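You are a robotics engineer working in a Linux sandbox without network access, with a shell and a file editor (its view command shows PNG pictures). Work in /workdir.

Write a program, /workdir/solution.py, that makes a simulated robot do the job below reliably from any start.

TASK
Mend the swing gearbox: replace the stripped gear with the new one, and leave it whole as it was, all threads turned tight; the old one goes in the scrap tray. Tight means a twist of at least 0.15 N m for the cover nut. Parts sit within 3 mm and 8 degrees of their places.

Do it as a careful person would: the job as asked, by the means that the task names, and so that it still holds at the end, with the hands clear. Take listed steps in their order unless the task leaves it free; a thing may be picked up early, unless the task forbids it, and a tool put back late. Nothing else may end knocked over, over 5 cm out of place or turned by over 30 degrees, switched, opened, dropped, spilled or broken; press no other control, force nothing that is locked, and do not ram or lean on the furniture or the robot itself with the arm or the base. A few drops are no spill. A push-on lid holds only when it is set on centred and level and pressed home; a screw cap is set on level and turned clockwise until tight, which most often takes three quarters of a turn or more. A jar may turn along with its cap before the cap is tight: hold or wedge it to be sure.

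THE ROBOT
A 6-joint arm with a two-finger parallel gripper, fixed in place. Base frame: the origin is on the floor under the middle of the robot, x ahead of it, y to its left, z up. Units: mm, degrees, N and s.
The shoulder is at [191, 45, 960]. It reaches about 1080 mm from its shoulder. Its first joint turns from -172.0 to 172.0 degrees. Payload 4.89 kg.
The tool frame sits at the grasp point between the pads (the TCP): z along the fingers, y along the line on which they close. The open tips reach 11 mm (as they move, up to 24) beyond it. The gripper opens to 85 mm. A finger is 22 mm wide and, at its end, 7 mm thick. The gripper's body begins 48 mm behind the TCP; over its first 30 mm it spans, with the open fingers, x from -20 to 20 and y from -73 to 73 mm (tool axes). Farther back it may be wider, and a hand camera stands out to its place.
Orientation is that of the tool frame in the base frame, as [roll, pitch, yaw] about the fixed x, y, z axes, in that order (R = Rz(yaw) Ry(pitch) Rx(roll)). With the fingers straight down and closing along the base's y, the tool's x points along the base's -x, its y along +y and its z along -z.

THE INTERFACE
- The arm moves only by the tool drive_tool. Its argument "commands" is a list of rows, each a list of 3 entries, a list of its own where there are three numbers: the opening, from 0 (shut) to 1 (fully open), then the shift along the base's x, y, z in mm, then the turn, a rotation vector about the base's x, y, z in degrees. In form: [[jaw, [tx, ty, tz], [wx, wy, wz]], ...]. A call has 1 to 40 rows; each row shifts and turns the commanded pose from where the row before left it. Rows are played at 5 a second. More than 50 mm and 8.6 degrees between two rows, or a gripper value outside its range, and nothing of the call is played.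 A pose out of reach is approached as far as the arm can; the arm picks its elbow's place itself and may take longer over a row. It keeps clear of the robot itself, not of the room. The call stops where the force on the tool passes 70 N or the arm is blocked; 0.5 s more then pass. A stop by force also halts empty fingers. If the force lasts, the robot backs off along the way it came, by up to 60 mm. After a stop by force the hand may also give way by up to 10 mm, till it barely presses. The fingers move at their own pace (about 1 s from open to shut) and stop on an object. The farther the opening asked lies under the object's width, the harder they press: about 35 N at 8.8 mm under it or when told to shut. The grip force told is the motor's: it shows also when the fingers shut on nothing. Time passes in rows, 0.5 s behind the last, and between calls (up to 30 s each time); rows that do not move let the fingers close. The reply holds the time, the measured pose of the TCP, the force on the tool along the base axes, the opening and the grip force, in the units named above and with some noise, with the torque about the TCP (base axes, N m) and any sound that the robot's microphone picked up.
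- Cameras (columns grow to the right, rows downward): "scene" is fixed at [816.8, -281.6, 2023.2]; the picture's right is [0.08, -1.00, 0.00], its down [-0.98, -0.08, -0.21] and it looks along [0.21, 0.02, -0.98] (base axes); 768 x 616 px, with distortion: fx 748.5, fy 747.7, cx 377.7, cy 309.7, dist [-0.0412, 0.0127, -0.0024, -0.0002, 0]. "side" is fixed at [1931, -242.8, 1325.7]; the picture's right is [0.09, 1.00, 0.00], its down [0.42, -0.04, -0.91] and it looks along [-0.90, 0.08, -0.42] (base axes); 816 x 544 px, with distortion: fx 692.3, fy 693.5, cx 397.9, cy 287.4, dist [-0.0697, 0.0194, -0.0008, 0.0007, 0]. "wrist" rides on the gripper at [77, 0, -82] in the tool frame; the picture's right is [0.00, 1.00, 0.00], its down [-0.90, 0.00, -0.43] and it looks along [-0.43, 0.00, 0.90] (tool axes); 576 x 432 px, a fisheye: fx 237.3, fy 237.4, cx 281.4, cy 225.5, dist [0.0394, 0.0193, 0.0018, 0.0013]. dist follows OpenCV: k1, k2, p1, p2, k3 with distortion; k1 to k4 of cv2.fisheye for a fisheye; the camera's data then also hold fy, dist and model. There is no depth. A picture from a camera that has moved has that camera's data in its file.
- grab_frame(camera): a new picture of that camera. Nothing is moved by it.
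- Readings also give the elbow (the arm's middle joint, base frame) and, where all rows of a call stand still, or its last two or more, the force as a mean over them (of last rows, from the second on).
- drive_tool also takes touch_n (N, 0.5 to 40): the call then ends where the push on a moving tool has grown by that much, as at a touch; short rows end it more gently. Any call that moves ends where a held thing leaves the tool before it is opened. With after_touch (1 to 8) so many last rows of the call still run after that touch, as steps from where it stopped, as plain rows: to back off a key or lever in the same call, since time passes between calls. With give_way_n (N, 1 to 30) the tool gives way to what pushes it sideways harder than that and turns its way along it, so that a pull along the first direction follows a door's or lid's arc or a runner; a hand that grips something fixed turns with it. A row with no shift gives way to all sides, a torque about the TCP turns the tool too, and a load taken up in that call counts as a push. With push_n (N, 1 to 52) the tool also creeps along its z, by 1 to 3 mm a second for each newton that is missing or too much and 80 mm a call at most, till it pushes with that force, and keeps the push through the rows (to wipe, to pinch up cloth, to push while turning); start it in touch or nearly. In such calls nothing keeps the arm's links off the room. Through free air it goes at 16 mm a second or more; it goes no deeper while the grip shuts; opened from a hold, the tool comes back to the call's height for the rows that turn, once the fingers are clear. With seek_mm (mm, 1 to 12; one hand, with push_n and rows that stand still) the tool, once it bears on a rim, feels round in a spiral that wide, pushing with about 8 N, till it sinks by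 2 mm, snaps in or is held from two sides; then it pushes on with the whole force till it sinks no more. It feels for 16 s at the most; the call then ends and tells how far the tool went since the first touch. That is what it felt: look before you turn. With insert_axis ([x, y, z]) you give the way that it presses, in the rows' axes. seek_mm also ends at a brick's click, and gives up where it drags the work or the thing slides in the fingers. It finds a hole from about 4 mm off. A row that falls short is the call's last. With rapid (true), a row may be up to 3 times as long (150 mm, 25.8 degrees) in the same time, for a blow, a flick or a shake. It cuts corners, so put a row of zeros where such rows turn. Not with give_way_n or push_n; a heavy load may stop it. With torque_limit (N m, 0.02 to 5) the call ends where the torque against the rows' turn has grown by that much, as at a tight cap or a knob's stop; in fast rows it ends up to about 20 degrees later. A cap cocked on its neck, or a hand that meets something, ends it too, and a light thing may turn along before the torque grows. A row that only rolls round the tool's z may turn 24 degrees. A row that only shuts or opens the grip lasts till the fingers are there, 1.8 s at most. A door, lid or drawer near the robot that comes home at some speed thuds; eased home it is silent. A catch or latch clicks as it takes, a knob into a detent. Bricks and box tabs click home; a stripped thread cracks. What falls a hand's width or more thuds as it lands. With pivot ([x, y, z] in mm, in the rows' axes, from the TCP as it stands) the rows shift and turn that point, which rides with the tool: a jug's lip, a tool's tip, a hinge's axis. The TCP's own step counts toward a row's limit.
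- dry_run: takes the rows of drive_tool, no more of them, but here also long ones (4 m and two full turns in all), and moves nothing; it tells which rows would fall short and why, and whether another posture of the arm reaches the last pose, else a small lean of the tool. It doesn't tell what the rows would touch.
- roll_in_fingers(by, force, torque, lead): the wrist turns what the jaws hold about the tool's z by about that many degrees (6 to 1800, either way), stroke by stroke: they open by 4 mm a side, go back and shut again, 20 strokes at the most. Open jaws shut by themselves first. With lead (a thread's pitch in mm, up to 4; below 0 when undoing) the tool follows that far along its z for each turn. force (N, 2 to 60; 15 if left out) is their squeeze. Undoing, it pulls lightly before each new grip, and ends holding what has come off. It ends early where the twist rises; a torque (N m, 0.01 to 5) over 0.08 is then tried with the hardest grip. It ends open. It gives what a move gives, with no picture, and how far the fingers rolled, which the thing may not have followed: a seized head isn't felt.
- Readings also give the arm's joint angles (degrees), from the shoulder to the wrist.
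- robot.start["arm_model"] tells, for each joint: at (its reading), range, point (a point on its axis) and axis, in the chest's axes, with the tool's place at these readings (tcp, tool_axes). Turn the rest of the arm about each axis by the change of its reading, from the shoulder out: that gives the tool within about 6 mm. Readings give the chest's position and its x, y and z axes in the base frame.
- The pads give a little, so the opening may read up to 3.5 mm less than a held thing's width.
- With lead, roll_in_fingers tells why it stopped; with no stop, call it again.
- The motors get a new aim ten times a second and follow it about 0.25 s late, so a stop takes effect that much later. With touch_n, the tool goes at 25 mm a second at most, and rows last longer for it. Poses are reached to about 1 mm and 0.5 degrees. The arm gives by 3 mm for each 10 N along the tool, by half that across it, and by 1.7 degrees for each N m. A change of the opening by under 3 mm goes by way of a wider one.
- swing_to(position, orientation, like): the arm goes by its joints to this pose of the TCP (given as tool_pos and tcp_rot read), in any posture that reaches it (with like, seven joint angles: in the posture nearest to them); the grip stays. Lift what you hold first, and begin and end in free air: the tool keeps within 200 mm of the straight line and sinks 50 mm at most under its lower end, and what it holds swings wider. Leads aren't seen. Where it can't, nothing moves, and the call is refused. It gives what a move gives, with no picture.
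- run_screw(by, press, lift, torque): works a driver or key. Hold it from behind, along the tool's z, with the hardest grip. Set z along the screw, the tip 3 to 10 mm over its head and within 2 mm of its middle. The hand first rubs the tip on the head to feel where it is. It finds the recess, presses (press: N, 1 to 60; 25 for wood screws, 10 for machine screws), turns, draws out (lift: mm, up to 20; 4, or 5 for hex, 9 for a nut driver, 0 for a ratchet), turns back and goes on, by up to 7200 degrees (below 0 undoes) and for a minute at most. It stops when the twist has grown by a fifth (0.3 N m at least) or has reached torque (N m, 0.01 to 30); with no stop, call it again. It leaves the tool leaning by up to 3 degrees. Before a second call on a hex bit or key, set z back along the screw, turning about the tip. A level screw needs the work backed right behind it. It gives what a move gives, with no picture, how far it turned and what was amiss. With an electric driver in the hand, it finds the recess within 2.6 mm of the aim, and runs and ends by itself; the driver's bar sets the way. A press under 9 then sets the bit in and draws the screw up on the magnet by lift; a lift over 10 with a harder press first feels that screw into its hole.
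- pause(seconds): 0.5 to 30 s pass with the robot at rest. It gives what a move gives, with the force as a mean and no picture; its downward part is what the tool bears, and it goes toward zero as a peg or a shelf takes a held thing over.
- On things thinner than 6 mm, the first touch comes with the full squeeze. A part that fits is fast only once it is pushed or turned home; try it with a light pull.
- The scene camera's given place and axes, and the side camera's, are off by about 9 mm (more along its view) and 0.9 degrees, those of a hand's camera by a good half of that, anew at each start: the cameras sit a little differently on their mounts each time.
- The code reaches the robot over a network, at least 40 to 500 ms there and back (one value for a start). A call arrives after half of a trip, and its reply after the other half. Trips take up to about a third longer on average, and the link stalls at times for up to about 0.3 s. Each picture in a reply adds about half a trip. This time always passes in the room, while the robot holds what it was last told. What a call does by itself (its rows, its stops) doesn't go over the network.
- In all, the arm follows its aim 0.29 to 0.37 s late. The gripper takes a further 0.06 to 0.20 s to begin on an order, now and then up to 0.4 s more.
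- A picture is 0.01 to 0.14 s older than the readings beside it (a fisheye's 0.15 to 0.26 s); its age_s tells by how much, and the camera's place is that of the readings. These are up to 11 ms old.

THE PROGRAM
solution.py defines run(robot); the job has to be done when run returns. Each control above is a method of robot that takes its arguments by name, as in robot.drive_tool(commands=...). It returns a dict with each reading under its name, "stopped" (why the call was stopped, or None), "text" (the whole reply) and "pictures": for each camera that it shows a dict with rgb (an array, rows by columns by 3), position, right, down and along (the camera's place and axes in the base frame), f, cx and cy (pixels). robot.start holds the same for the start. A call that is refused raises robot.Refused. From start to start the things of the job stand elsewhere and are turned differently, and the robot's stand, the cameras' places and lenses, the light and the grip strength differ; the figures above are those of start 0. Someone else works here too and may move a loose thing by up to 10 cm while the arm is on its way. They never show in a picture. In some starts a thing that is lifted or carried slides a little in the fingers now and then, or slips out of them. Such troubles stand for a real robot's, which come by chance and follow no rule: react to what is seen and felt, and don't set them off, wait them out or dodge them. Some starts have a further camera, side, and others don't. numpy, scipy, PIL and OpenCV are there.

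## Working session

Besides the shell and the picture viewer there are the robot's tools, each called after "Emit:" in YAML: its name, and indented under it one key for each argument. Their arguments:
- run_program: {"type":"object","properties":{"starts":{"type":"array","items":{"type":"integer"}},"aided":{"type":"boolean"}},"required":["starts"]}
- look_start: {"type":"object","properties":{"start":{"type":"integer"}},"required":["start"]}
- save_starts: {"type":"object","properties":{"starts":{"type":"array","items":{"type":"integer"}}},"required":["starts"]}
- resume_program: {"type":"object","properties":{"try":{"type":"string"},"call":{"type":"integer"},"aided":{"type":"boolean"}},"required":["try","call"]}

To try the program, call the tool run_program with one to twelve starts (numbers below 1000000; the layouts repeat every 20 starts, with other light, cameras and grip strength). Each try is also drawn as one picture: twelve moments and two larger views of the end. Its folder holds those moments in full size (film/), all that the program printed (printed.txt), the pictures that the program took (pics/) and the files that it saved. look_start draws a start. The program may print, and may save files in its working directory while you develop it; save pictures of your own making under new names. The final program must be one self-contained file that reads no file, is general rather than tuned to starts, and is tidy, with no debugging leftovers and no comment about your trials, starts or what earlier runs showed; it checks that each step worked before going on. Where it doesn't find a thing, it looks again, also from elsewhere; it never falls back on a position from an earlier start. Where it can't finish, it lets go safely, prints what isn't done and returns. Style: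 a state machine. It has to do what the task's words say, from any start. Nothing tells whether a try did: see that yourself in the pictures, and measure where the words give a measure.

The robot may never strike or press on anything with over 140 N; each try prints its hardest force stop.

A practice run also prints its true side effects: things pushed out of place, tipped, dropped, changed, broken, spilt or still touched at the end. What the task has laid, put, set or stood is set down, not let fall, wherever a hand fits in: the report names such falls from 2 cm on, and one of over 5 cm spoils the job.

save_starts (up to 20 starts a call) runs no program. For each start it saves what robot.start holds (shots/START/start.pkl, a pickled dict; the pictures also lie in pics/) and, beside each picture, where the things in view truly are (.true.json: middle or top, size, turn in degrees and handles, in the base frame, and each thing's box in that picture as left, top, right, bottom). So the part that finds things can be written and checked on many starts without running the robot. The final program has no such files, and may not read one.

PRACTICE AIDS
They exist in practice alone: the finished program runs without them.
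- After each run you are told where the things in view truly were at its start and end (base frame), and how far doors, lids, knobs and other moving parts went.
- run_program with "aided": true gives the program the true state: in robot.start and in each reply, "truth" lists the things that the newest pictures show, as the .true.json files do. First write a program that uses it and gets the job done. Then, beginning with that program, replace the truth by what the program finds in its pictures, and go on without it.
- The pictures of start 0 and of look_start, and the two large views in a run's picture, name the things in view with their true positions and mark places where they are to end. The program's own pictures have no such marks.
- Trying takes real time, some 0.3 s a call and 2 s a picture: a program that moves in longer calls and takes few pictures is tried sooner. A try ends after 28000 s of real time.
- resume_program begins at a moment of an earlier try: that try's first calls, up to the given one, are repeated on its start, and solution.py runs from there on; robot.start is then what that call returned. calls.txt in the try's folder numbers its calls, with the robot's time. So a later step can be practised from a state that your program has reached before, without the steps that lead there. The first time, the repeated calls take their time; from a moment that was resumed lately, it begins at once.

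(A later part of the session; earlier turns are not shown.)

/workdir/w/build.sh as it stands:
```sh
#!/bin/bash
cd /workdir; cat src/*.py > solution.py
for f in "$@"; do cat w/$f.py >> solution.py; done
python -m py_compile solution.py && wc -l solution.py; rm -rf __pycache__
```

Emit:
run_program:
  starts: [35,21,23,26,27,28]

```text
start 35: the program ran to its end; ended at 2535 s after 445 calls; force stops 0; side effects: none; picture: runs/028_start35/film.png
truly, at the start (base frame, mm): new gear middle [894.0, -224.0, 774.0], turned 123.0 degrees; gearbox cover middle [863.0, -106.0, 828.0], turned 45.0 degrees; cover nut middle [893.0, -75.0, 837.0], turned 45.0 degrees; swing knob middle [844.0, -125.0, 855.0], turned 45.0 degrees; scrap top [988.0, -16.0, 764.0], turned 48.0 degrees; insulating tape middle [636.0, -28.0, 769.0], turned -135.0 degrees; woven basket middle [655.0, 158.0, 809.0], turned -135.0 degrees; cream fan top cover middle [438.0, 181.0, 817.0], turned -65.0 degrees; cream fan stator middle [438.0, 181.0, 837.0], turned -65.0 degrees; cream fan bottom cover middle [438.0, 181.0, 778.0], turned -65.0 degrees; wire brush middle [845.0, 46.0, 780.0], turned -138.0 degrees
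truly, at the end (base frame, mm): new gear middle [864.0, -105.0, 818.0], turned 70.0 degrees; clutch spindle middle [844.0, -125.0, 829.0], turned 46.0 degrees; gearbox cover middle [863.0, -106.0, 828.0], turned 45.0 degrees; cover nut middle [893.0, -75.0, 837.0], turned 13.0 degrees; swing knob middle [844.0, -272.0, 771.0], turned 90.0 degrees; stripped gear middle [987.0, -16.0, 778.0], turned 45.0 degrees; scrap top [988.0, -16.0, 764.0], turned 48.0 degrees; wire brush middle [845.0, 46.0, 780.0], turned -138.0 degrees; scrap tray middle [988.0, -16.0, 771.0], turned 48.0 degrees; paint brush middle [827.0, 120.0, 768.0], turned -127.0 degrees; insulating tape middle [636.0, -28.0, 769.0], turned -135.0 degrees; woven basket middle [655.0, 158.0, 809.0], turned -135.0 degrees; tare key middle [1052.0, 280.0, 781.0], slid to -0.0 (shut 0.0, open 2.0); fan canopy middle [906.0, 320.0, 785.0], turned -135.0 degrees; steel mesh middle [764.0, 297.0, 762.0], turned -135.0 degrees
truly, parts that move: tare key slides from 0 (shut) to 2 (open) mm: -0 at the start, -0 to -0 on the way, -0 at the end; top drawer slides from 0 (shut) to 340 (open) mm: 12 at the start, 12 to 12 on the way, 12 at the end
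The knob is on the bench.
The cover nut is on the bench.
The cover is on the bench.
The clutch spindle is on the bench.
The stripped gear is in the scrap tray.
The new gear is at its seat.
The clutch spindle is at its seat.
The cover is not where it was.
The cover is at its seat.
Stopping: too many tries.
Not done: the cover nut at its seat.
Not done: the knob at its seat.

start 21: the program ran to its end; ended at 497 s after 138 calls; force stops 0; side effects: none; picture: runs/028_start21/film.png
truly, at the start (base frame, mm): new gear middle [831.0, -193.0, 774.0], turned 103.0 degrees; clutch spindle middle [738.0, -160.0, 829.0], turned 45.0 degrees; gearbox cover middle [757.0, -141.0, 828.0], turned 45.0 degrees; cover nut middle [787.0, -111.0, 837.0], turned 45.0 degrees; swing knob middle [738.0, -160.0, 855.0], turned 45.0 degrees; scrap top [882.0, -51.0, 764.0], turned 48.0 degrees; insulating tape middle [530.0, -64.0, 769.0], turned -135.0 degrees
truly, at the end (base frame, mm): new gear middle [831.0, -193.0, 774.0], turned 103.0 degrees; clutch spindle middle [738.0, -160.0, 829.0], turned 45.0 degrees; gearbox cover middle [767.0, -290.0, 768.0], turned 45.0 degrees; cover nut middle [541.0, -143.0, 773.0], turned 43.0 degrees; swing knob middle [885.0, -160.0, 771.0], turned 45.0 degrees; stripped gear middle [758.0, -140.0, 818.0], turned 45.0 degrees; scrap top [882.0, -51.0, 764.0], turned 48.0 degrees; wire brush middle [739.0, 11.0, 780.0], turned -138.0 degrees; scrap tray middle [882.0, -51.0, 771.0], turned 48.0 degrees; paint brush middle [721.0, 85.0, 768.0], turned -127.0 degrees; insulating tape middle [530.0, -64.0, 769.0], turned -135.0 degrees; woven basket middle [549.0, 122.0, 809.0], turned -135.0 degrees
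truly, parts that move: tare key slides from 0 (shut) to 2 (open) mm: -0 at the start, -0 to -0 on the way, -0 at the end; turn counter turns from 0 (shut) to 360 (open) degrees: 0 at the start, 0 to 0 on the way, 0 at the end
The knob is on the bench.
The cover nut is on the bench.
The cover is not where it was.
Stopping: the cover was not found.
Not done: the cover on the bench.
Not done: the clutch spindle on the bench.
Not done: the stripped gear in the scrap tray.
Not done: the new gear at its seat.
Not done: the clutch spindle at its seat.
Not done: the cover at its seat.
Not done: the cover nut at its seat.
Not done: the knob at its seat.

start 23: the program ran to its end; ended at 772 s after 240 calls; force stops 0; side effects: none; picture: runs/028_start23/film.png
truly, at the start (base frame, mm): new gear middle [346.0, -638.0, 774.0], turned 161.0 degrees; gearbox cover middle [386.0, -535.0, 828.0], turned 0.0 degrees; cover nut middle [428.0, -535.0, 837.0], turned 0.0 degrees; swing knob middle [359.0, -535.0, 855.0], turned 0.0 degrees; scrap top [537.0, -560.0, 764.0], turned 3.0 degrees
truly, at the end (base frame, mm): new gear middle [387.0, -535.0, 818.0], turned 158.0 degrees; gearbox cover middle [386.0, -535.0, 828.0], turned 0.0 degrees; cover nut middle [428.0, -535.0, 837.0], turned -100.0 degrees; swing knob middle [359.0, -535.0, 855.0], turned 0.0 degrees; stripped gear middle [538.0, -560.0, 778.0], turned 0.0 degrees; scrap top [537.0, -560.0, 764.0], turned 3.0 degrees; wire brush middle [480.0, -415.0, 780.0], turned 177.0 degrees; scrap tray middle [537.0, -560.0, 771.0], turned 3.0 degrees; insulating tape middle [280.0, -320.0, 769.0], turned 180.0 degrees; paint brush middle [520.0, -350.0, 768.0], turned -172.0 degrees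; woven basket middle [425.0, -202.0, 809.0], turned 180.0 degrees
truly, parts that move: tare key slides from 0 (shut) to 2 (open) mm: -0 at the start, -0 to -0 on the way, -0 at the end; top drawer slides from 0 (shut) to 340 (open) mm: 12 at the start, 12 to 12 on the way, 12 at the end
The knob is on the bench.
The cover nut is on the bench.
The cover is on the bench.
The clutch spindle is on the bench.
The stripped gear is in the scrap tray.
The new gear is at its seat.
The clutch spindle is at its seat.
The cover is at its seat.
The cover nut is at its seat.
The knob is at its seat.
The gearbox is mended.

start 26: the program ran to its end; ended at 760 s after 252 calls; force stops 0; side effects: none; picture: runs/028_start26/film.png
truly, at the start (base frame, mm): new gear middle [824.0, -220.0, 774.0], turned 21.0 degrees; gearbox cover middle [792.0, -106.0, 828.0], turned 45.0 degrees; cover nut middle [822.0, -76.0, 837.0], turned 45.0 degrees; swing knob middle [773.0, -125.0, 855.0], turned 45.0 degrees; scrap top [917.0, -16.0, 764.0], turned 48.0 degrees
truly, at the end (base frame, mm): new gear middle [793.0, -105.0, 818.0], turned -24.0 degrees; gearbox cover middle [792.0, -106.0, 828.0], turned 45.0 degrees; cover nut middle [822.0, -75.0, 837.0], turned 14.0 degrees; swing knob middle [774.0, -124.0, 855.0], turned 45.0 degrees; stripped gear middle [918.0, -15.0, 778.0], turned 44.0 degrees; scrap top [917.0, -16.0, 764.0], turned 48.0 degrees; wire brush middle [774.0, 46.0, 780.0], turned -138.0 degrees; scrap tray middle [917.0, -16.0, 771.0], turned 48.0 degrees; insulating tape middle [566.0, -28.0, 769.0], turned -135.0 degrees; paint brush middle [757.0, 120.0, 768.0], turned -127.0 degrees; woven basket middle [585.0, 158.0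, 809.0], turned -135.0 degrees
truly, parts that move: tare key slides from 0 (shut) to 2 (open) mm: -0 at the start, -0 to -0 on the way, -0 at the end; top drawer slides from 0 (shut) to 340 (open) mm: 12 at the start, 12 to 12 on the way, 12 at the end
The knob is on the bench.
The cover nut is on the bench.
The cover is on the bench.
The clutch spindle is on the bench.
The stripped gear is in the scrap tray.
The new gear is at its seat.
The clutch spindle is at its seat.
The cover is at its seat.
The cover nut is at its seat.
The knob is at its seat.
The gearbox is mended.

start 27: the program ran to its end; ended at 758 s after 242 calls; force stops 0; side effects: none; picture: runs/028_start27/film.png
truly, at the start (base frame, mm): new gear middle [843.0, -148.0, 774.0], turned -19.0 degrees; clutch spindle middle [703.0, -125.0, 829.0], turned 45.0 degrees; gearbox cover middle [722.0, -106.0, 828.0], turned 45.0 degrees; cover nut middle [752.0, -76.0, 837.0], turned 45.0 degrees; swing knob middle [703.0, -125.0, 855.0], turned 45.0 degrees; scrap top [846.0, -16.0, 764.0], turned 48.0 degrees; insulating tape middle [495.0, -28.0, 769.0], turned -135.0 degrees; wire brush middle [704.0, 46.0, 780.0], turned -138.0 degrees; woven basket middle [514.0, 158.0, 809.0], turned -135.0 degrees; paint brush middle [686.0, 120.0, 768.0], turned -127.0 degrees; scrap tray middle [846.0, -16.0, 771.0], turned 48.0 degrees; cream fan top cover middle [297.0, 181.0, 817.0], turned -65.0 degrees
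truly, at the end (base frame, mm): new gear middle [722.0, -105.0, 818.0], turned -21.0 degrees; clutch spindle middle [703.0, -124.0, 829.0], turned 43.0 degrees; gearbox cover middle [722.0, -106.0, 828.0], turned 45.0 degrees; cover nut middle [752.0, -76.0, 837.0], turned 7.0 degrees; swing knob middle [703.0, -124.0, 855.0], turned 45.0 degrees; stripped gear middle [848.0, -16.0, 778.0], turned 45.0 degrees; scrap top [846.0, -16.0, 764.0], turned 48.0 degrees; wire brush middle [704.0, 46.0, 780.0], turned -138.0 degrees; scrap tray middle [846.0, -16.0, 771.0], turned 48.0 degrees; insulating tape middle [495.0, -28.0, 769.0], turned -135.0 degrees; paint brush middle [686.0, 120.0, 768.0], turned -127.0 degrees; woven basket middle [514.0, 158.0, 809.0], turned -135.0 degrees
truly, parts that move: tare key slides from 0 (shut) to 2 (open) mm: -0 at the start, -0 to -0 on the way, -0 at the end
The knob is on the bench.
The cover nut is on the bench.
The cover is on the bench.
The clutch spindle is on the bench.
The stripped gear is in the scrap tray.
The new gear is at its seat.
The clutch spindle is at its seat.
The cover is at its seat.
The cover nut is at its seat.
The knob is at its seat.
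The gearbox is mended.

start 28: the program ran to its end; ended at 741 s after 240 calls; force stops 0; side effects: none; picture: runs/028_start28/film.png
truly, at the start (base frame, mm): new gear middle [740.0, 243.0, 774.0], turned -168.0 degrees; gearbox cover middle [635.0, 385.0, 828.0], turned 90.0 degrees; cover nut middle [635.0, 428.0, 837.0], turned 90.0 degrees; swing knob middle [635.0, 358.0, 855.0], turned 90.0 degrees; scrap top [660.0, 537.0, 764.0], turned 93.0 degrees; insulating tape middle [420.0, 280.0, 769.0], turned -90.0 degrees; wire brush middle [515.0, 480.0, 780.0], turned -93.0 degrees
truly, at the end (base frame, mm): new gear middle [635.0, 386.0, 818.0], turned 148.0 degrees; gearbox cover middle [635.0, 385.0, 828.0], turned 90.0 degrees; cover nut middle [635.0, 428.0, 837.0], turned 73.0 degrees; swing knob middle [635.0, 359.0, 855.0], turned 90.0 degrees; stripped gear middle [661.0, 539.0, 778.0], turned 90.0 degrees; scrap top [660.0, 537.0, 764.0], turned 93.0 degrees; wire brush middle [515.0, 480.0, 780.0], turned -93.0 degrees; scrap tray middle [660.0, 537.0, 771.0], turned 93.0 degrees; insulating tape middle [420.0, 280.0, 769.0], turned -90.0 degrees; paint brush middle [450.0, 520.0, 768.0], turned -82.0 degrees; woven basket middle [302.0, 425.0, 809.0], turned -90.0 degrees
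truly, parts that move: tare key slides from 0 (shut) to 2 (open) mm: -0 at the start, -0 to -0 on the way, -0 at the end; top drawer slides from 0 (shut) to 340 (open) mm: 12 at the start, 12 to 12 on the way, 12 at the end
The knob is on the bench.
The cover nut is on the bench.
The cover is on the bench.
The clutch spindle is on the bench.
The stripped gear is in the scrap tray.
The new gear is at its seat.
The clutch spindle is at its seat.
The cover is at its seat.
The cover nut is at its seat.
The knob is at its seat.
The gearbox is mended.
```

View /workdir/runs/028_start21/film.png

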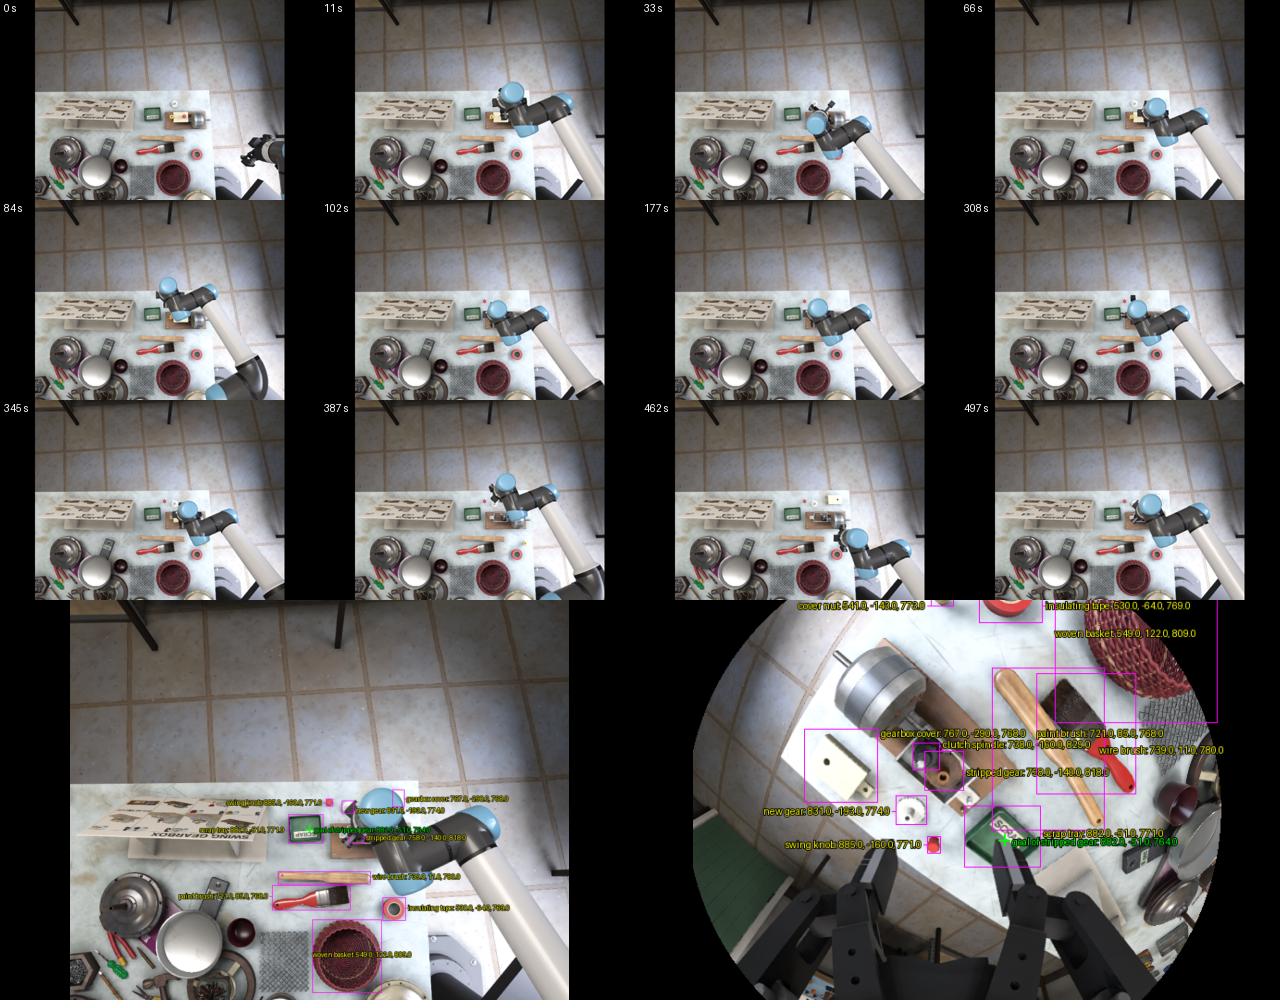

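```bash
cd /workdir/runs; ls 028_start21 028_start21/pics | head -80; sed -n 1,3p 028_start35/calls.txt | cut -c1-300; grep -n roll 028_start35/calls.txt | cut -c1-260; cat /workdir/w/ds.py | head -80
```

```text
028_start21:
calls.txt
film
film.png
pics
printed.txt
solution.py

028_start21/pics:
000_scene.json
000_scene.png
000_side.json
000_side.png
000_wrist.json
000_wrist.png
006_wrist.json
006_wrist.png
008_wrist.json
008_wrist.png
011_wrist.json
011_wrist.png
013_wrist.json
013_wrist.png
016_wrist.json
016_wrist.png
018_wrist.json
018_wrist.png
021_wrist.json
021_wrist.png
023_wrist.json
023_wrist.png
026_wrist.json
026_wrist.png
029_wrist.json
029_wrist.png
036_wrist.json
036_wrist.png
040_wrist.json
040_wrist.png
043_wrist.json
043_wrist.png
046_wrist.json
046_wrist.png
050_wrist.json
050_wrist.png
062_wrist.json
062_wrist.png
072_wrist.json
072_wrist.png
082_wrist.json
082_wrist.png
086_wrist.json
086_wrist.png
088_wrist.json
088_wrist.png
091_wrist.json
091_wrist.png
095_wrist.json
095_wrist.png
102_wrist.json
102_wrist.png
106_wrist.json
106_wrist.png
109_wrist.json
109_wrist.png
112_wrist.json
112_wrist.png
114_wrist.json
114_wrist.png
116_wrist.json
116_wrist.png
118_wrist.json
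118_wrist.png
121_wrist.json
121_wrist.png
123_wrist.json
123_wrist.png
125_wrist.json
125_wrist.png
128_wrist.json
1 5.9 s drive_tool
2 9.0 s drive_tool
3 11.3 s drive_tool
43:43 174.8 s roll_in_fingers
52:52 255.2 s roll_in_fingers
61:61 318.8 s roll_in_fingers
242:242 715.1 s roll_in_fingers
251:251 812.9 s roll_in_fingers
260:260 895.8 s roll_in_fingers
269:269 982.1 s roll_in_fingers
278:278 1068.5 s roll_in_fingers
287:287 1154.6 s roll_in_fingers
296:296 1241.8 s roll_in_fingers
305:305 1328.9 s roll_in_fingers
314:314 1387.7 s roll_in_fingers
323:323 1445.3 s roll_in_fingers
332:332 1503.3 s roll_in_fingers
341:341 1561.1 s roll_in_fingers
350:350 1648.8 s roll_in_fingers
359:359 1739.3 s roll_in_fingers
368:368 1827.9 s roll_in_fingers
377:377 1914.8 s roll_in_fingers
386:386 1999.0 s roll_in_fingers
395:395 2085.6 s roll_in_fingers
404:404 2172.6 s roll_in_fingers
413:413 2259.7 s roll_in_fingers
422:422 2347.3 s roll_in_fingers
431:431 2434.7 s roll_in_fingers
440:440 2522.0 s roll_in_fingers
import sys,glob,pickle,os,time
src=''.join(open(f).read() for f in sorted(glob.glob('/workdir/src/*.py')))
exec(compile(src,'all','exec'))
np.set_printoptions(suppress=True,precision=2,linewidth=220)
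load=lambda f:pickle.load(open(f,'rb'))
Mo=load('/workdir/w/mounts2.pkl')
TN={KNOB:'swing knob',NUT:'cover nut',COVER:'gearbox cover',SPINDLE:'clutch spindle',OLD_GEAR:'stripped gear',NEW_GEAR:'new gear',TRAY:'scrap tray'}
SH={KNOB:'knob',NUT:'nut',COVER:'cover',SPINDLE:'spindle',OLD_GEAR:'old',NEW_GEAR:'new'}
def snaps(st,pat): return sorted(glob.glob(f'/workdir/runs/01[34]_start{st}/snap_*{pat}.pkl'))
def view(f,st):
    d=load(f); T=np.eye(4); T[:3,:3]=d['R']; T[:3,3]=d['p']
    v=View(d['pic'],Mo[st],[(hand_shape(d['opening']),T)]); v.tool=T; v.d=d; return v
def true(d,part,dz=-.8):
    t=d['truth'].get(TN[part])
    if t is None: return None
    T=shift(*t['centre'][:2],t['foot_top_z'][0]+dz)@turn(z=t['yaw'])
    return T@shift(-26.7) if part is COVER else T
def overlay(v,items,centre,h=60,sc=4):
    q0=np.round(v.project(np.array(centre,float))).astype(int)-h
    im=cv2.warpAffine(v.rgb,np.array([[sc,0,-q0[0]*sc],[0,sc,-q0[1]*sc]],float),(2*h*sc,2*h*sc),flags=cv2.INTER_CUBIC)
    for sh,T in items:
        P,_=sh.edges(T,v.eye); P=P[v.sees(P)]
        for q in (v.project(P)-q0)*sc: cv2.circle(im,tuple(np.round(q*4).astype(int)),4,(0,255,0),-1,cv2.LINE_AA,2)
    return im
def mont(ims,cols,out='/workdir/w/m.png'):
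    ims=list(ims)
    while len(ims)%cols: ims.append(ims[0]*0)
    cv2.imwrite(out,np.vstack([np.hstack(ims[i:i+cols]) for i in range(0,len(ims),cols)])[...,::-1])
def view2(f):
    d=load(f); v=View(d['pic'],d['mount'],[(hand_shape(d['opening']),d['tool'])]); v.tool=d['tool']; v.d=d; return v
def drops():
    for d in sorted(glob.glob('/workdir/runs/017_*')+glob.glob('/workdir/runs/019_*')+glob.glob('/workdir/runs/02[0-3]_*')):
        for tag,part in (('knob',KNOB),('nut',NUT),('cover',COVER),('spindle',SPINDLE),('gear',OLD_GEAR),('gearN',NEW_GEAR)):
            fs=sorted(glob.glob(f'{d}/snap_*_drop_{tag}.pkl'))
            if fs: yield d[14:],part,[view2(f) for f in fs]
def plot(curves,title='',lo=-.5,hi=1.1,w=260,h=220):
    im=np.full((h,w,3),255,np.uint8); rng=np.random.default_rng(1)
    for y in (0,.5,1): cv2.line(im,(0,int((hi-y)/(hi-lo)*h)),(w,int((hi-y)/(hi-lo)*h)),(200,200,200))
    cv2.line(im,(w//2,0),(w//2,h),(200,200,200))
    for c in curves:
        p=np.c_[np.linspace(0,w,len(c)),(hi-np.array(c))/(hi-lo)*h]
        cv2.polylines(im,[np.round(p*8).astype(np.int32)],False,tuple(int(x) for x in rng.integers(0,200,3)),1,cv2.LINE_AA,3)
    cv2.putText(im,title,(3,14),0,.45,(0,0,0)); im[:,0]=0; im[0]=0; return im
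```

```bash
cd /workdir; w/build.sh harness; cat w/lg.sh w/brief.sh
```

```text
1532 solution.py
#!/bin/bash
# lg.sh run pattern before after
grep -n -m${5:-1} -B${3:-10} -A${4:-10} -- "$2" /workdir/runs/$1/log.txt | cut -d' ' -f1- | cut -c1-${W:-200} | sed 's/^[0-9]*[-:]//'
#!/bin/bash
# brief.sh run from-pattern lines
sed -n "/$2/,\$p" /workdir/runs/$1/log.txt | grep -v "SNAP\|drive [0-9]*  t [^[]*\[[^]]*\][^[]*\[[^]]*\][^[]*$\|^== \(grasp\|lift\|release\|approach\|back_off\|recover\|carry\|verify\)\|  hold" | sed -E "s/ t [0-9.]+ p/ p/; s/stopped in row [0-9]+: the force on the tool changed.*/TOUCH/; s/ j7 \S+//; s/ +/ /g; s/\{'touch_n': ([0-9]+)\}/tn\1/" | cut -c1-${W:-170} | head -${3:-40}
```

Emit:
run_program:
  starts: [21,35]
  aided: true

```text
start 21: the program ran to its end; ended at 546 s after 138 calls; force stops 0; side effects: none; picture: runs/029_start21/film.png
truly, at the start (base frame, mm): new gear middle [831.0, -193.0, 774.0], turned 103.0 degrees; clutch spindle middle [738.0, -160.0, 829.0], turned 45.0 degrees; gearbox cover middle [757.0, -141.0, 828.0], turned 45.0 degrees; cover nut middle [787.0, -111.0, 837.0], turned 45.0 degrees; swing knob middle [738.0, -160.0, 855.0], turned 45.0 degrees; scrap top [882.0, -51.0, 764.0], turned 48.0 degrees; insulating tape middle [530.0, -64.0, 769.0], turned -135.0 degrees
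truly, at the end (base frame, mm): new gear middle [831.0, -193.0, 774.0], turned 103.0 degrees; clutch spindle middle [738.0, -160.0, 829.0], turned 45.0 degrees; gearbox cover middle [755.0, -302.0, 768.0], turned 45.0 degrees; cover nut middle [614.0, -104.0, 773.0], turned 74.0 degrees; swing knob middle [885.0, -160.0, 771.0], turned 45.0 degrees; stripped gear middle [758.0, -140.0, 818.0], turned 45.0 degrees; scrap top [882.0, -51.0, 764.0], turned 48.0 degrees; wire brush middle [739.0, 11.0, 780.0], turned -138.0 degrees; scrap tray middle [882.0, -51.0, 771.0], turned 48.0 degrees; paint brush middle [721.0, 85.0, 768.0], turned -127.0 degrees; insulating tape middle [530.0, -64.0, 769.0], turned -135.0 degrees; woven basket middle [549.0, 122.0, 809.0], turned -135.0 degrees
truly, parts that move: tare key slides from 0 (shut) to 2 (open) mm: -0 at the start, -0 to -0 on the way, -0 at the end; turn counter turns from 0 (shut) to 360 (open) degrees: 0 at the start, 0 to 0 on the way, 0 at the end
The cover is not where it was.
Stopping: the cover was not found.
time 546.0 cpu 153 pics 48 calls 138

start 35: the program ran to its end; ended at 1025 s after 311 calls; force stops 0; side effects: none; picture: runs/029_start35/film.png
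truly, at the start (base frame, mm): new gear middle [894.0, -224.0, 774.0], turned 123.0 degrees; gearbox cover middle [863.0, -106.0, 828.0], turned 45.0 degrees; cover nut middle [893.0, -75.0, 837.0], turned 45.0 degrees; swing knob middle [844.0, -125.0, 855.0], turned 45.0 degrees; scrap top [988.0, -16.0, 764.0], turned 48.0 degrees; insulating tape middle [636.0, -28.0, 769.0], turned -135.0 degrees; woven basket middle [655.0, 158.0, 809.0], turned -135.0 degrees; cream fan top cover middle [438.0, 181.0, 817.0], turned -65.0 degrees; cream fan stator middle [438.0, 181.0, 837.0], turned -65.0 degrees; cream fan bottom cover middle [438.0, 181.0, 778.0], turned -65.0 degrees; wire brush middle [845.0, 46.0, 780.0], turned -138.0 degrees
truly, at the end (base frame, mm): new gear middle [864.0, -105.0, 818.0], turned 70.0 degrees; gearbox cover middle [863.0, -106.0, 828.0], turned 45.0 degrees; cover nut middle [893.0, -75.0, 837.0], turned 47.0 degrees; swing knob middle [844.0, -124.0, 855.0], turned 46.0 degrees; stripped gear middle [988.0, -17.0, 778.0], turned 45.0 degrees; scrap top [988.0, -16.0, 764.0], turned 48.0 degrees; wire brush middle [845.0, 46.0, 780.0], turned -138.0 degrees; scrap tray middle [988.0, -16.0, 771.0], turned 48.0 degrees; insulating tape middle [636.0, -28.0, 769.0], turned -135.0 degrees; paint brush middle [827.0, 120.0, 768.0], turned -127.0 degrees; woven basket middle [655.0, 158.0, 809.0], turned -135.0 degrees
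truly, parts that move: tare key slides from 0 (shut) to 2 (open) mm: -0 at the start, -0 to -0 on the way, -0 at the end; top drawer slides from 0 (shut) to 340 (open) mm: 12 at the start, 12 to 12 on the way, 12 at the end
The cover slipped.
The cover nut slipped.
The gearbox is mended.
time 1024.7 cpu 137 pics 83 calls 311
```

```bash
cd /workdir; grep -E "sight|again" runs/029_start21/log.txt | cut -c1-150; echo; grep -E "sight|again|roll|!!" runs/029_start35/log.txt | sed -E 's/ F \[[^]]*\]//' | cut -c1-260 | tail -32
```

```text
  sight scrap tray 0.79 [178.4 -25.1   0. ] tilt 0.0 err [-0.  -0.6 -0.9] truetilt 0
  sight new gear 0.59 [ 42.2 -89.2   0. ] tilt 0.0 err [ 0.3 -0.5 -0.3] truetilt 0
  again knob 1.00 [ 0.  0. 84.] tilt 0.0 err [ 0.5 -0.3 -0.4] truetilt 0
  again knob 1.02 [ 103.3 -104.3    0. ] tilt 0.0 err [-0.  -0.6 -0.4] truetilt 0
  again cover nut 0.70 [69.5  0.  64. ] tilt 0.0 err [ 0.7 -0.3 -0.6] truetilt 0
  again cover nut 0.74 [69.5  0.  64. ] tilt 0.0 err [ 0.7 -0.3 -2.6] truetilt 0
  again cover nut 0.83 [69.5  0.  68.3] tilt 0.0 err [ 0.7 -0.3 -0.3] truetilt 0
  again cover nut 1.12 [-48.8 127.5   0. ] tilt 0.0 err [-0.3 -0.2 -0.6] truetilt 0
  again cover 0.90 [ 0.  0. 60.] tilt 0.0 err [ 0.4 -0.3 -0.2] truetilt 0
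  again cover 0.20 [-115.5 -113.     0. ] tilt 0.0 err [ 0.3 -0.7 -0.2] truetilt 0
  sight cover 0.00 [0. 0. 0.] tilt 0.0 err [115.7 112.   -0.2] truetilt 0
  sight cover 0.11 [ -94.5 -112.4   16.5] tilt 180.0 err [21.2 -0.3 -0.2] truetilt 0
  sight cover 0.42 [ 82.1 126.7  25.8] tilt 90.0 err [169.9 230.6  44.2] truetilt 0
  sight cover 0.00 [0. 0. 0.] tilt 0.0 err [115.7 112.   -0.2] truetilt 0
  sight cover 0.39 [322.1 -77.6  16.5] tilt 180.0 err [406.9  60.9  -0.2] truetilt 0
  sight cover 0.22 [313.2 -26.7  16.5] tilt 180.0 err [406.8  58.9  -0.2] truetilt 0
  sight cover 0.00 [0. 0. 0.] tilt 0.0 err [115.7 112.   -0.2] truetilt 0
  sight cover 0.00 [0. 0. 0.] tilt 0.0 err [115.7 112.   -0.2] truetilt 0
  sight cover 0.00 [0. 0. 0.] tilt 0.0 err [115.7 112.   -0.2] truetilt 0
  sight cover 0.09 [ 21.9 115.9  16.5] tilt 180.0 err [137.6 227.5  -0.2] truetilt 0
  sight cover 0.15 [ -25.4 -203.9    0. ] tilt 0.0 err [ 90.3 -91.7  -0.2] truetilt 0

  again stripped gear 0.88 [143.9  56.1   0. ] tilt 0.0 err [-0.1 -0.2 -0.4] truetilt 0
  again scrap tray 0.99 [179.6 -24.3   0. ] tilt 0.0 err [ 0.7  0.7 -1. ] truetilt 0
  again stripped gear 0.79 [177.7 -24.6   4.2] tilt 0.0 err [-0.5  1.  -0.2] truetilt 0
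!! The stripped gear is in the scrap tray.
  again new gear 0.93 [ -34.1 -105.2    0. ] tilt 0.0 err [ 0.3  1.  -0.4] truetilt 0
    172 drive 3 {'push_n': 8, 'seek_mm': 4, 'insert_axis': [0, 0, -1]} t 555.0 p [27.9 -0.5 80.6] h -180/1 op 13.3 j7 -61.9 ['the tool went since the first touch: [0.0, 0.1, -0.3]', 'stopped in row 3: it sank and bears again, or is held from two sides; the com
  again new gear 0.85 [27.6 -0.  44. ] tilt 0.0 err [-0.6  0.6 -0.4] truetilt 0
!! The new gear is at its seat.
  again clutch spindle 0.83 [-64.1 136.8   0. ] tilt 0.0 err [-0.   0.5 -0.4] truetilt 0
  again clutch spindle 0.68 [-0. -0. 44.] tilt 0.0 err [ 0.1  0.7 -0.4] truetilt 0
!! The clutch spindle is at its seat.
  again cover 1.01 [  29.3 -104.     0. ] tilt 0.0 err [-0.   0.5 -0.3] truetilt 0
  again cover 0.88 [-0. -0. 60.] tilt 0.0 err [ 0.   0.6 -0.3] truetilt 0
!! The cover is at its seat.
  again cover nut 1.09 [-128.2  152.6    0. ] tilt 0.0 err [-0.3 -0.5 -0.7] truetilt 0
!! The cover nut slipped.
  sight cover nut 0.55 [-123.5  149.1    6.7] tilt 74.0 err [-0.4 -0.1 -0.3] truetilt 74
  again cover nut 0.94 [-123.1  149.     6.7] tilt 74.0 err [-0.1 -0.2 -0.3] truetilt 74
  sight cover nut 1.00 [-99.6 143.2   0. ] tilt 0.0 err [-0.8  0.6 -0.7] truetilt 0
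  again cover nut 0.89 [-99.4 143.1   0. ] tilt 0.0 err [-0.6  0.5 -0.7] truetilt 0
    269 roll_ 0 {'by': 1800, 'force': 25, 'lead': 1, 'torque': 0.25} t 826.0 p [ 69.9  -0.1 107.8] h -29/1 op 35.2 j7 150.3 ['fingers rolled: 990.0', 'strokes: 7']
  again cover nut 0.87 [69.5 -0.  64. ] tilt 0.0 err [-0.4 -0.2 -3.7] truetilt 0
    278 roll_ 0 {'by': 1800, 'force': 25, 'lead': 1, 'torque': 0.25} t 911.2 p [ 69.9   0.  102.8] h -30/0 op 35.2 j7 150.6 ['fingers rolled: 1110.0', 'strokes: 7']
  again cover nut 0.80 [69.5 -0.  64. ] tilt 0.0 err [-0.4 -0.2 -0.7] truetilt 0
    287 roll_ 0 {'by': 1800, 'force': 25, 'lead': 1, 'torque': 0.25} t 985.4 p [ 69.4   0.4 101. ] h 136/1 op 35.9 j7 -14.9 ['fingers rolled: 642.0', 'strokes: 6', 'stopped: the twist at the wrist rose to the torque asked for']
  again cover nut 0.89 [69.5 -0.  64. ] tilt 0.0 err [-0.4 -0.2 -0.7] truetilt 0
!! The cover nut is at its seat.
  again knob 1.02 [-104.1 -104.5    0. ] tilt 0.0 err [-0.4  0.5 -0.5] truetilt 0
  again knob 0.96 [-0. -0. 84.] tilt 0.0 err [-0.6 -0.  -0.5] truetilt 0
!! The knob is at its seat.
!! The gearbox is mended.
!! time 1024.7 cpu 137 pics 83 calls 311
```

```bash
cd /workdir; sed -n 205,262p runs/028_start35/calls.txt | tr '\n' ';'; ls runs/028_start35/pics | tail -70 | grep png | tr '\n' ' '
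```

```text
205 591.5 s drive_tool;206 591.6 s grab_frame;207 593.1 s drive_tool;208 595.4 s drive_tool;209 597.5 s drive_tool;210 599.4 s drive_tool;211 601.1 s drive_tool;212 601.2 s grab_frame;213 604.0 s drive_tool;214 606.3 s drive_tool;215 608.0 s drive_tool;216 608.2 s grab_frame;217 609.7 s drive_tool;218 614.1 s drive_tool;219 615.6 s drive_tool;220 615.8 s grab_frame;221 617.9 s drive_tool;222 620.1 s drive_tool;223 620.3 s grab_frame;224 622.4 s drive_tool;225 624.9 s drive_tool;226 626.6 s drive_tool;227 626.8 s grab_frame;228 628.2 s drive_tool;229 630.5 s drive_tool;230 631.9 s drive_tool;231 633.8 s drive_tool;232 635.5 s drive_tool;233 635.6 s grab_frame;234 638.2 s drive_tool;235 642.7 s drive_tool;236 642.9 s grab_frame;237 644.2 s drive_tool;238 646.3 s drive_tool;239 647.8 s drive_tool;240 648.0 s grab_frame;241 650.2 s drive_tool;242 715.1 s roll_in_fingers;243 716.5 s drive_tool;244 718.8 s drive_tool;245 727.3 s drive_tool;246 728.9 s drive_tool;247 729.2 s grab_frame;248 730.6 s drive_tool;249 732.8 s drive_tool;250 734.5 s drive_tool;251 812.9 s roll_in_fingers;252 814.1 s drive_tool;253 816.4 s drive_tool;254 824.3 s drive_tool;255 826.0 s drive_tool;256 826.2 s grab_frame;257 827.6 s drive_tool;258 829.9 s drive_tool;259 832.0 s drive_tool;260 895.8 s roll_in_fingers;261 897.0 s drive_tool;262 899.3 s drive_tool;217_wrist.png 223_wrist.png 227_wrist.png 229_wrist.png 234_wrist.png 240_wrist.png 244_wrist.png 248_wrist.png 251_wrist.png 256_wrist.png 262_wrist.png 265_wrist.png 269_wrist.png 277_wrist.png 287_wrist.png 297_wrist.png 307_wrist.png 317_wrist.png 327_wrist.png 337_wrist.png 347_wrist.png 356_wrist.png 366_wrist.png 376_wrist.png 385_wrist.png 395_wrist.png 405_wrist.png 415_wrist.png 424_wrist.png 434_wrist.png 444_wrist.png 453_wrist.png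 463_wrist.png 472_wrist.png 482_wrist.png 
```

```bash
cd /workdir/w; python - <<E
import cv2,numpy as np
fs=[240,244,248,251,256,262,265,269,277,287,297,307,317,347,376,482]
ims=[]
for f in fs:
    im=cv2.imread(f'/workdir/runs/028_start35/pics/{f}_wrist.png')[90:330,160:400]
    im=cv2.resize(im,(320,320)); cv2.putText(im,str(f),(5,20),0,.7,(0,255,0),2); ims.append(im)
cv2.imwrite('m.png',np.vstack([np.hstack(ims[i:i+4]) for i in range(0,16,4)]))
E
```

```text
(no output)
```

View /workdir/w/m.png

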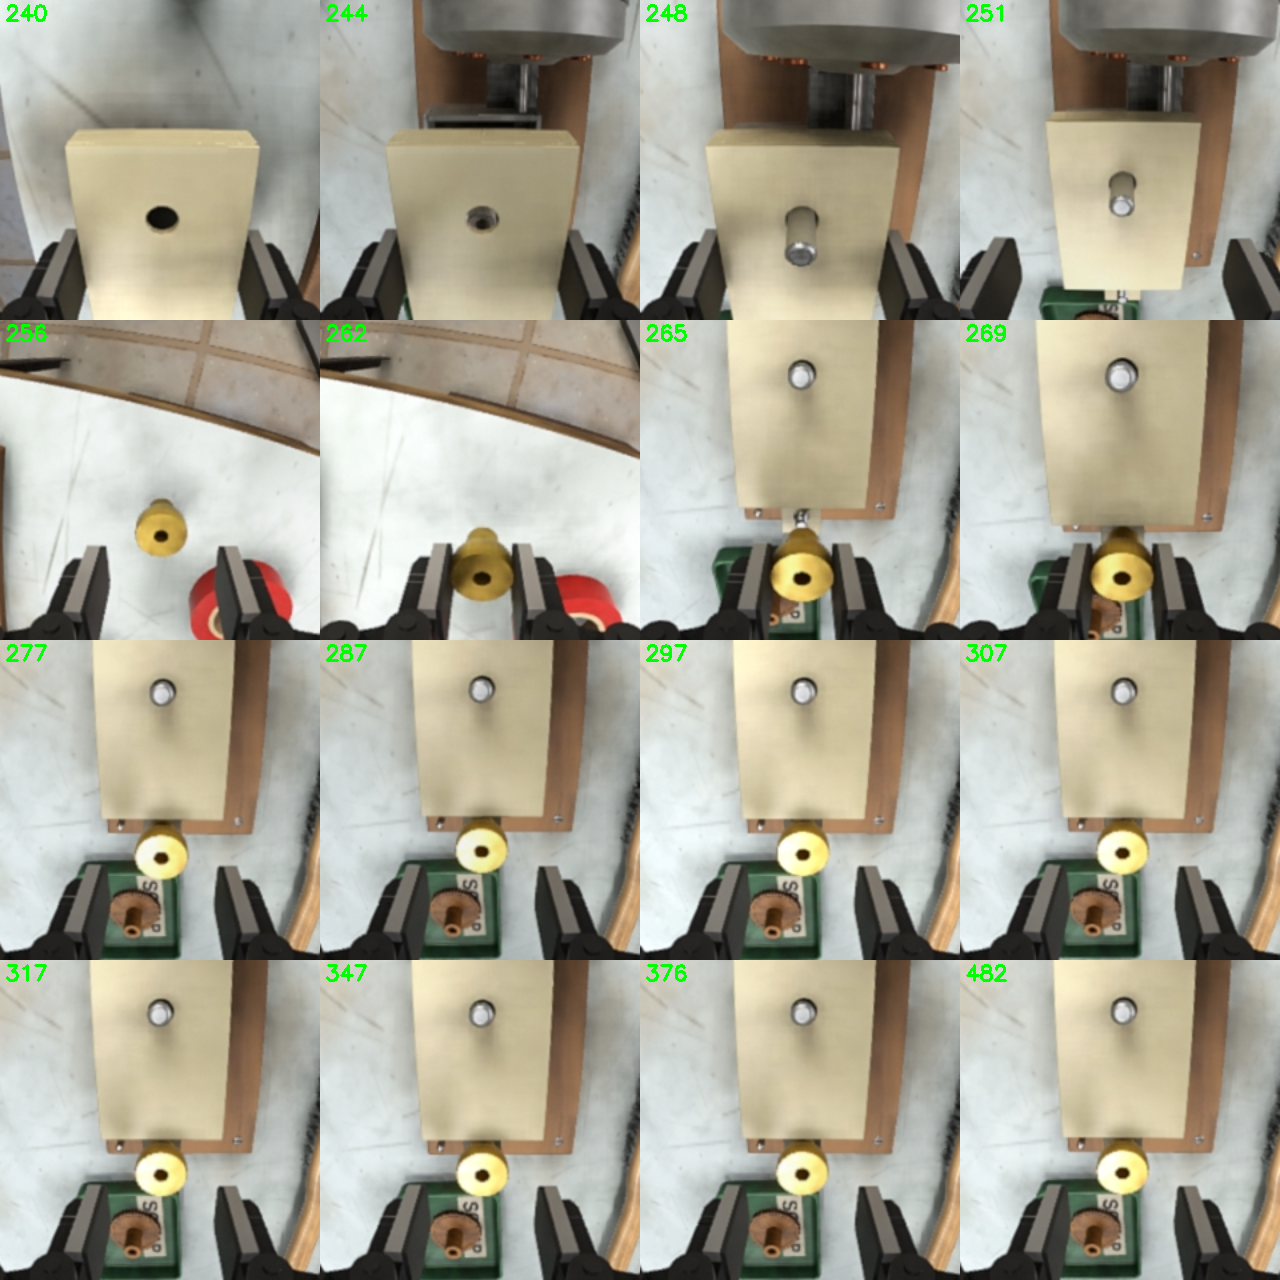

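```bash
cd /workdir; cat > solution.py <<E
def run(robot):
    print(robot.start['text'])
    r=robot.roll_in_fingers(by=1800,force=25,lead=1,torque=0.25); print(r['text'])
    r=robot.roll_in_fingers(by=360,force=25,lead=1,torque=0.25); print(r['text'])
E
```

```text
(no output)
```

Emit:
resume_program:
  try: "028_start35"
  call: 259

```text
start 35: the program ran to its end; ended at 698 s after 2 calls; force stops 0; side effects: none; picture: runs/030_start35/film.png
truly, at the start (base frame, mm): new gear middle [894.0, -224.0, 774.0], turned 123.0 degrees; gearbox cover middle [863.0, -106.0, 828.0], turned 45.0 degrees; cover nut middle [893.0, -75.0, 837.0], turned 45.0 degrees; swing knob middle [844.0, -125.0, 855.0], turned 45.0 degrees; scrap top [988.0, -16.0, 764.0], turned 48.0 degrees; insulating tape middle [636.0, -28.0, 769.0], turned -135.0 degrees; woven basket middle [655.0, 158.0, 809.0], turned -135.0 degrees; cream fan top cover middle [438.0, 181.0, 817.0], turned -65.0 degrees; cream fan stator middle [438.0, 181.0, 837.0], turned -65.0 degrees; cream fan bottom cover middle [438.0, 181.0, 778.0], turned -65.0 degrees; wire brush middle [845.0, 46.0, 780.0], turned -138.0 degrees
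truly, at the end (base frame, mm): new gear middle [864.0, -105.0, 818.0], turned 69.0 degrees; clutch spindle middle [844.0, -124.0, 829.0], turned 24.0 degrees; gearbox cover middle [1017.0, -150.0, 768.0], turned 52.0 degrees; cover nut middle [646.0, -107.0, 773.0], turned 57.0 degrees; swing knob middle [844.0, -273.0, 771.0], turned 90.0 degrees; stripped gear middle [987.0, -17.0, 778.0], turned 46.0 degrees; scrap top [988.0, -16.0, 764.0], turned 48.0 degrees; wire brush middle [845.0, 46.0, 780.0], turned -138.0 degrees; scrap tray middle [988.0, -16.0, 771.0], turned 48.0 degrees; paint brush middle [827.0, 120.0, 768.0], turned -127.0 degrees; insulating tape middle [636.0, -28.0, 769.0], turned -135.0 degrees; woven basket middle [655.0, 158.0, 809.0], turned -135.0 degrees; steel mesh middle [764.0, 297.0, 762.0], turned -135.0 degrees; fan canopy middle [906.0, 320.0, 785.0], turned -135.0 degrees; tare key middle [1052.0, 280.0, 781.0], slid to -0.0 (shut 0.0, open 2.0)
truly, parts that move: tare key slides from 0 (shut) to 2 (open) mm: -0 at the start, -0 to -0 on the way, -0 at the end; top drawer slides from 0 (shut) to 340 (open) mm: 12 at the start, 12 to 12 on the way, 12 at the end; turn counter turns from 0 (shut) to 360 (open) degrees: 0 at the start, 0 to 0 on the way, 0 at the end
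time: 693.2
tool_pos: [844.4, -59.4, 842.7]
tcp_rot: [170.1, -10.1, -15.6]
force: [-0.1, -0.6, 0.6]
mean force: [-0.16, -0.25, 0.12]
wrist_torque: [-0.03, -0.02, 0.01]
opening: 0.1
grasp_force: 12.8
joint angles: [-10.9, 45.8, 0.0, 74.1, 129.1, 100.7, -175.2]
elbow: [359.9, -49.3, 1255.9]
joints allow a turn about the tool's z of: [350.0, 0.0]
chest position: [-0.1, 0.0, 960.0]
chest axes: [[1.0, 0.0, 0.0], [0.0, 1.0, 0.0], [0.0, 0.0, 1.0]]
time: 695.6
tool_pos: [844.4, -59.4, 842.8]
tcp_rot: [170.1, -10.1, -15.6]
force: [0.6, 0.3, -0.5]
mean force: [0.02, -0.06, -0.16]
wrist_torque: [0.02, 0.02, 0.0]
opening: 0.1
grasp_force: 13.0
joint angles: [-10.9, 45.8, 0.0, 74.1, 129.1, 100.7, -175.2]
elbow: [359.9, -49.3, 1255.9]
chest position: [-0.1, 0.0, 960.0]
chest axes: [[1.0, 0.0, 0.0], [0.0, 1.0, 0.0], [0.0, 0.0, 1.0]]
fingers rolled: 0.0
strokes: 0
stopped: the jaws are shut, and hold nothing
time: 697.9
tool_pos: [845.0, -58.7, 842.9]
tcp_rot: [170.1, -10.1, -15.6]
force: [0.3, -0.9, -0.1]
mean force: [-0.14, 0.14, -0.1]
wrist_torque: [0.01, 0.0, -0.06]
opening: 0.1
grasp_force: 13.2
joint angles: [-10.8, 45.8, 0.0, 73.9, 129.0, 100.7, -175.2]
elbow: [361.1, -50.9, 1254.9]
chest position: [-0.1, 0.0, 960.0]
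chest axes: [[1.0, 0.0, 0.0], [0.0, 1.0, 0.0], [0.0, 0.0, 1.0]]
fingers rolled: 0.0
strokes: 0
stopped: the jaws are shut, and hold nothing
```

```bash
cd /workdir; grep -h "roll_" runs/0*/log.txt | grep -o "'by': [-0-9]*\|'stopped.*" | paste -s | sed "s/'by'/\n'by'/g" | sort | uniq -c | sort -rn | head -12
cat > solution.py <<E
def run(robot):
    def show(tag,r):
        ex=[l for l in r['text'].split('\n') if l.split(':')[0] not in ('time','tool_pos','tcp_rot','force','wrist_torque','opening','grasp_force','joint angles','elbow','chest position','chest axes',"joints allow a turn about the tool's z of",'mean force')]
        print(tag,r['time'],r['tool_pos'],'j7',r['joint angles'][-1],'T',r['wrist_torque'],'op',r['opening'],r['grasp_force'],ex)
    S=[[0,0,0],[0,0,0]]
    show('start',robot.start)
    show('roll',robot.roll_in_fingers(by=360,force=25,lead=1,torque=0.25))
    show('shut',robot.drive_tool(commands=[[0,*S]]))
    for k in range(8):
        show('cw3',robot.drive_tool(commands=[[0,[0,0,0],[0,0,-1.5]]]*2))
    show('cw30',robot.drive_tool(commands=[[0,[0,0,0],[0,0,-3]]]*10))
    show('open',robot.drive_tool(commands=[[.5,*S]]))
    show('roll',robot.roll_in_fingers(by=360,force=25,lead=1,torque=0.25))
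    show('roll',robot.roll_in_fingers(by=-360,force=30,lead=-1))
    show('shut',robot.drive_tool(commands=[[0,*S]]))
    for k in range(6):
        show('ccw3',robot.drive_tool(commands=[[0,[0,0,0],[0,0,1.5]]]*2))
E
```

```text
     40 'by': -1800	
     20 'by': -1800	'stopped: it has come off its thread and is still held']	
     14 'by': 1800	
      7 'by': 1800	'stopped: the twist at the wrist rose to the torque asked for']	
      1 'by': 1800	'stopped: the twist at the wrist rose to the torque asked for']
      1 
```

Emit:
resume_program:
  try: "028_start35"
  call: 42

```text
start 35: the program ran to its end; ended at 250 s after 21 calls; force stops 0; side effects: gb nut is still touched; picture: runs/031_start35/film.png
truly, at the start (base frame, mm): new gear middle [894.0, -224.0, 774.0], turned 123.0 degrees; gearbox cover middle [863.0, -106.0, 828.0], turned 45.0 degrees; cover nut middle [893.0, -75.0, 837.0], turned 45.0 degrees; swing knob middle [844.0, -125.0, 855.0], turned 45.0 degrees; scrap top [988.0, -16.0, 764.0], turned 48.0 degrees; insulating tape middle [636.0, -28.0, 769.0], turned -135.0 degrees; woven basket middle [655.0, 158.0, 809.0], turned -135.0 degrees; cream fan top cover middle [438.0, 181.0, 817.0], turned -65.0 degrees; cream fan stator middle [438.0, 181.0, 837.0], turned -65.0 degrees; cream fan bottom cover middle [438.0, 181.0, 778.0], turned -65.0 degrees; wire brush middle [845.0, 46.0, 780.0], turned -138.0 degrees
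truly, at the end (base frame, mm): new gear middle [894.0, -224.0, 774.0], turned 123.0 degrees; clutch spindle middle [844.0, -125.0, 829.0], turned 45.0 degrees; gearbox cover middle [863.0, -106.0, 828.0], turned 45.0 degrees; cover nut middle [893.0, -75.0, 837.0], turned 25.0 degrees; swing knob middle [844.0, -273.0, 771.0], turned 90.0 degrees; scrap top [988.0, -16.0, 764.0], turned 48.0 degrees; wire brush middle [845.0, 46.0, 780.0], turned -138.0 degrees; scrap tray middle [988.0, -16.0, 771.0], turned 48.0 degrees; paint brush middle [827.0, 120.0, 768.0], turned -127.0 degrees; insulating tape middle [636.0, -28.0, 769.0], turned -135.0 degrees; woven basket middle [655.0, 158.0, 809.0], turned -135.0 degrees; tare key middle [1052.0, 280.0, 781.0], slid to -0.0 (shut 0.0, open 2.0); fan canopy middle [906.0, 320.0, 785.0], turned -135.0 degrees; steel mesh middle [764.0, 297.0, 762.0], turned -135.0 degrees; gearbox leaflet middle [1239.0, 194.0, 892.0], turned 44.0 degrees
truly, parts that move: tare key slides from 0 (shut) to 2 (open) mm: -0 at the start, -0 to -0 on the way, -0 at the end
start 108.8 [892.9, -75.4, 863.5] j7 -59.6 T [-0.04, -0.02, 0.02] op 23.7 21.5 []
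roll 144.7 [893.3, -75.0, 863.2] j7 -49.8 T [-0.01, -0.02, 0.01] op 36.5 0.0 ['fingers rolled: 360.0', 'strokes: 4']
shut 146.2 [893.5, -75.3, 862.6] j7 -49.8 T [0.06, 0.01, 0.06] op 23.3 21.7 []
cw3 147.4 [893.6, -75.3, 862.6] j7 -47.2 T [0.0, 0.01, 0.19] op 23.5 21.7 []
cw3 148.7 [893.7, -75.3, 862.6] j7 -44.2 T [-0.03, 0.03, 0.13] op 23.5 22.0 []
cw3 149.9 [893.7, -75.3, 862.6] j7 -41.3 T [0.06, 0.07, 0.16] op 23.5 22.3 []
cw3 151.2 [893.8, -75.3, 862.5] j7 -37.9 T [0.01, 0.04, 0.13] op 23.5 21.7 []
cw3 152.4 [893.3, -75.6, 862.5] j7 -35.2 T [0.03, 0.02, 0.09] op 23.5 21.6 []
cw3 153.7 [893.2, -75.6, 862.5] j7 -31.9 T [0.06, 0.02, 0.1] op 23.5 21.8 []
cw3 155.1 [893.1, -75.5, 862.5] j7 -28.7 T [0.03, -0.02, 0.0] op 23.5 22.3 []
cw3 156.4 [893.4, -75.5, 862.6] j7 -25.9 T [0.0, 0.02, 0.08] op 23.1 21.6 []
cw30 159.2 [893.9, -75.8, 862.8] j7 3.8 T [0.02, -0.01, 0.06] op 23.1 21.8 []
open 160.7 [893.9, -75.8, 862.9] j7 4.3 T [-0.01, -0.01, -0.01] op 42.4 0.0 []
roll 203.2 [893.6, -75.7, 862.8] j7 8.8 T [0.01, -0.01, 0.0] op 35.1 0.1 ['fingers rolled: 360.0', 'strokes: 5']
roll 241.0 [893.1, -75.4, 863.2] j7 -5.1 T [0.01, -0.01, -0.02] op 36.1 0.0 ['fingers rolled: -233.0', 'strokes: 5', 'stopped: it turns too hard, or the strokes slip, at about 0.31 N m']
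shut 242.5 [893.1, -75.4, 863.3] j7 -5.1 T [-0.04, 0.04, 0.0] op 23.5 22.0 []
ccw3 243.8 [893.1, -75.4, 863.2] j7 -7.7 T [0.09, -0.01, -0.09] op 23.5 21.8 []
ccw3 245.0 [893.1, -75.4, 863.2] j7 -10.8 T [0.06, -0.01, -0.15] op 23.5 21.9 []
ccw3 246.3 [893.1, -75.4, 863.2] j7 -13.8 T [-0.01, 0.01, -0.08] op 23.5 21.0 []
ccw3 247.7 [893.1, -75.4, 863.2] j7 -16.8 T [-0.01, 0.03, -0.03] op 23.5 21.4 []
ccw3 248.9 [893.1, -75.4, 863.2] j7 -20.2 T [0.01, 0.01, -0.02] op 23.4 21.8 []
ccw3 250.2 [893.1, -75.4, 863.2] j7 -22.7 T [-0.01, 0.02, -0.1] op 23.4 21.2 []
```

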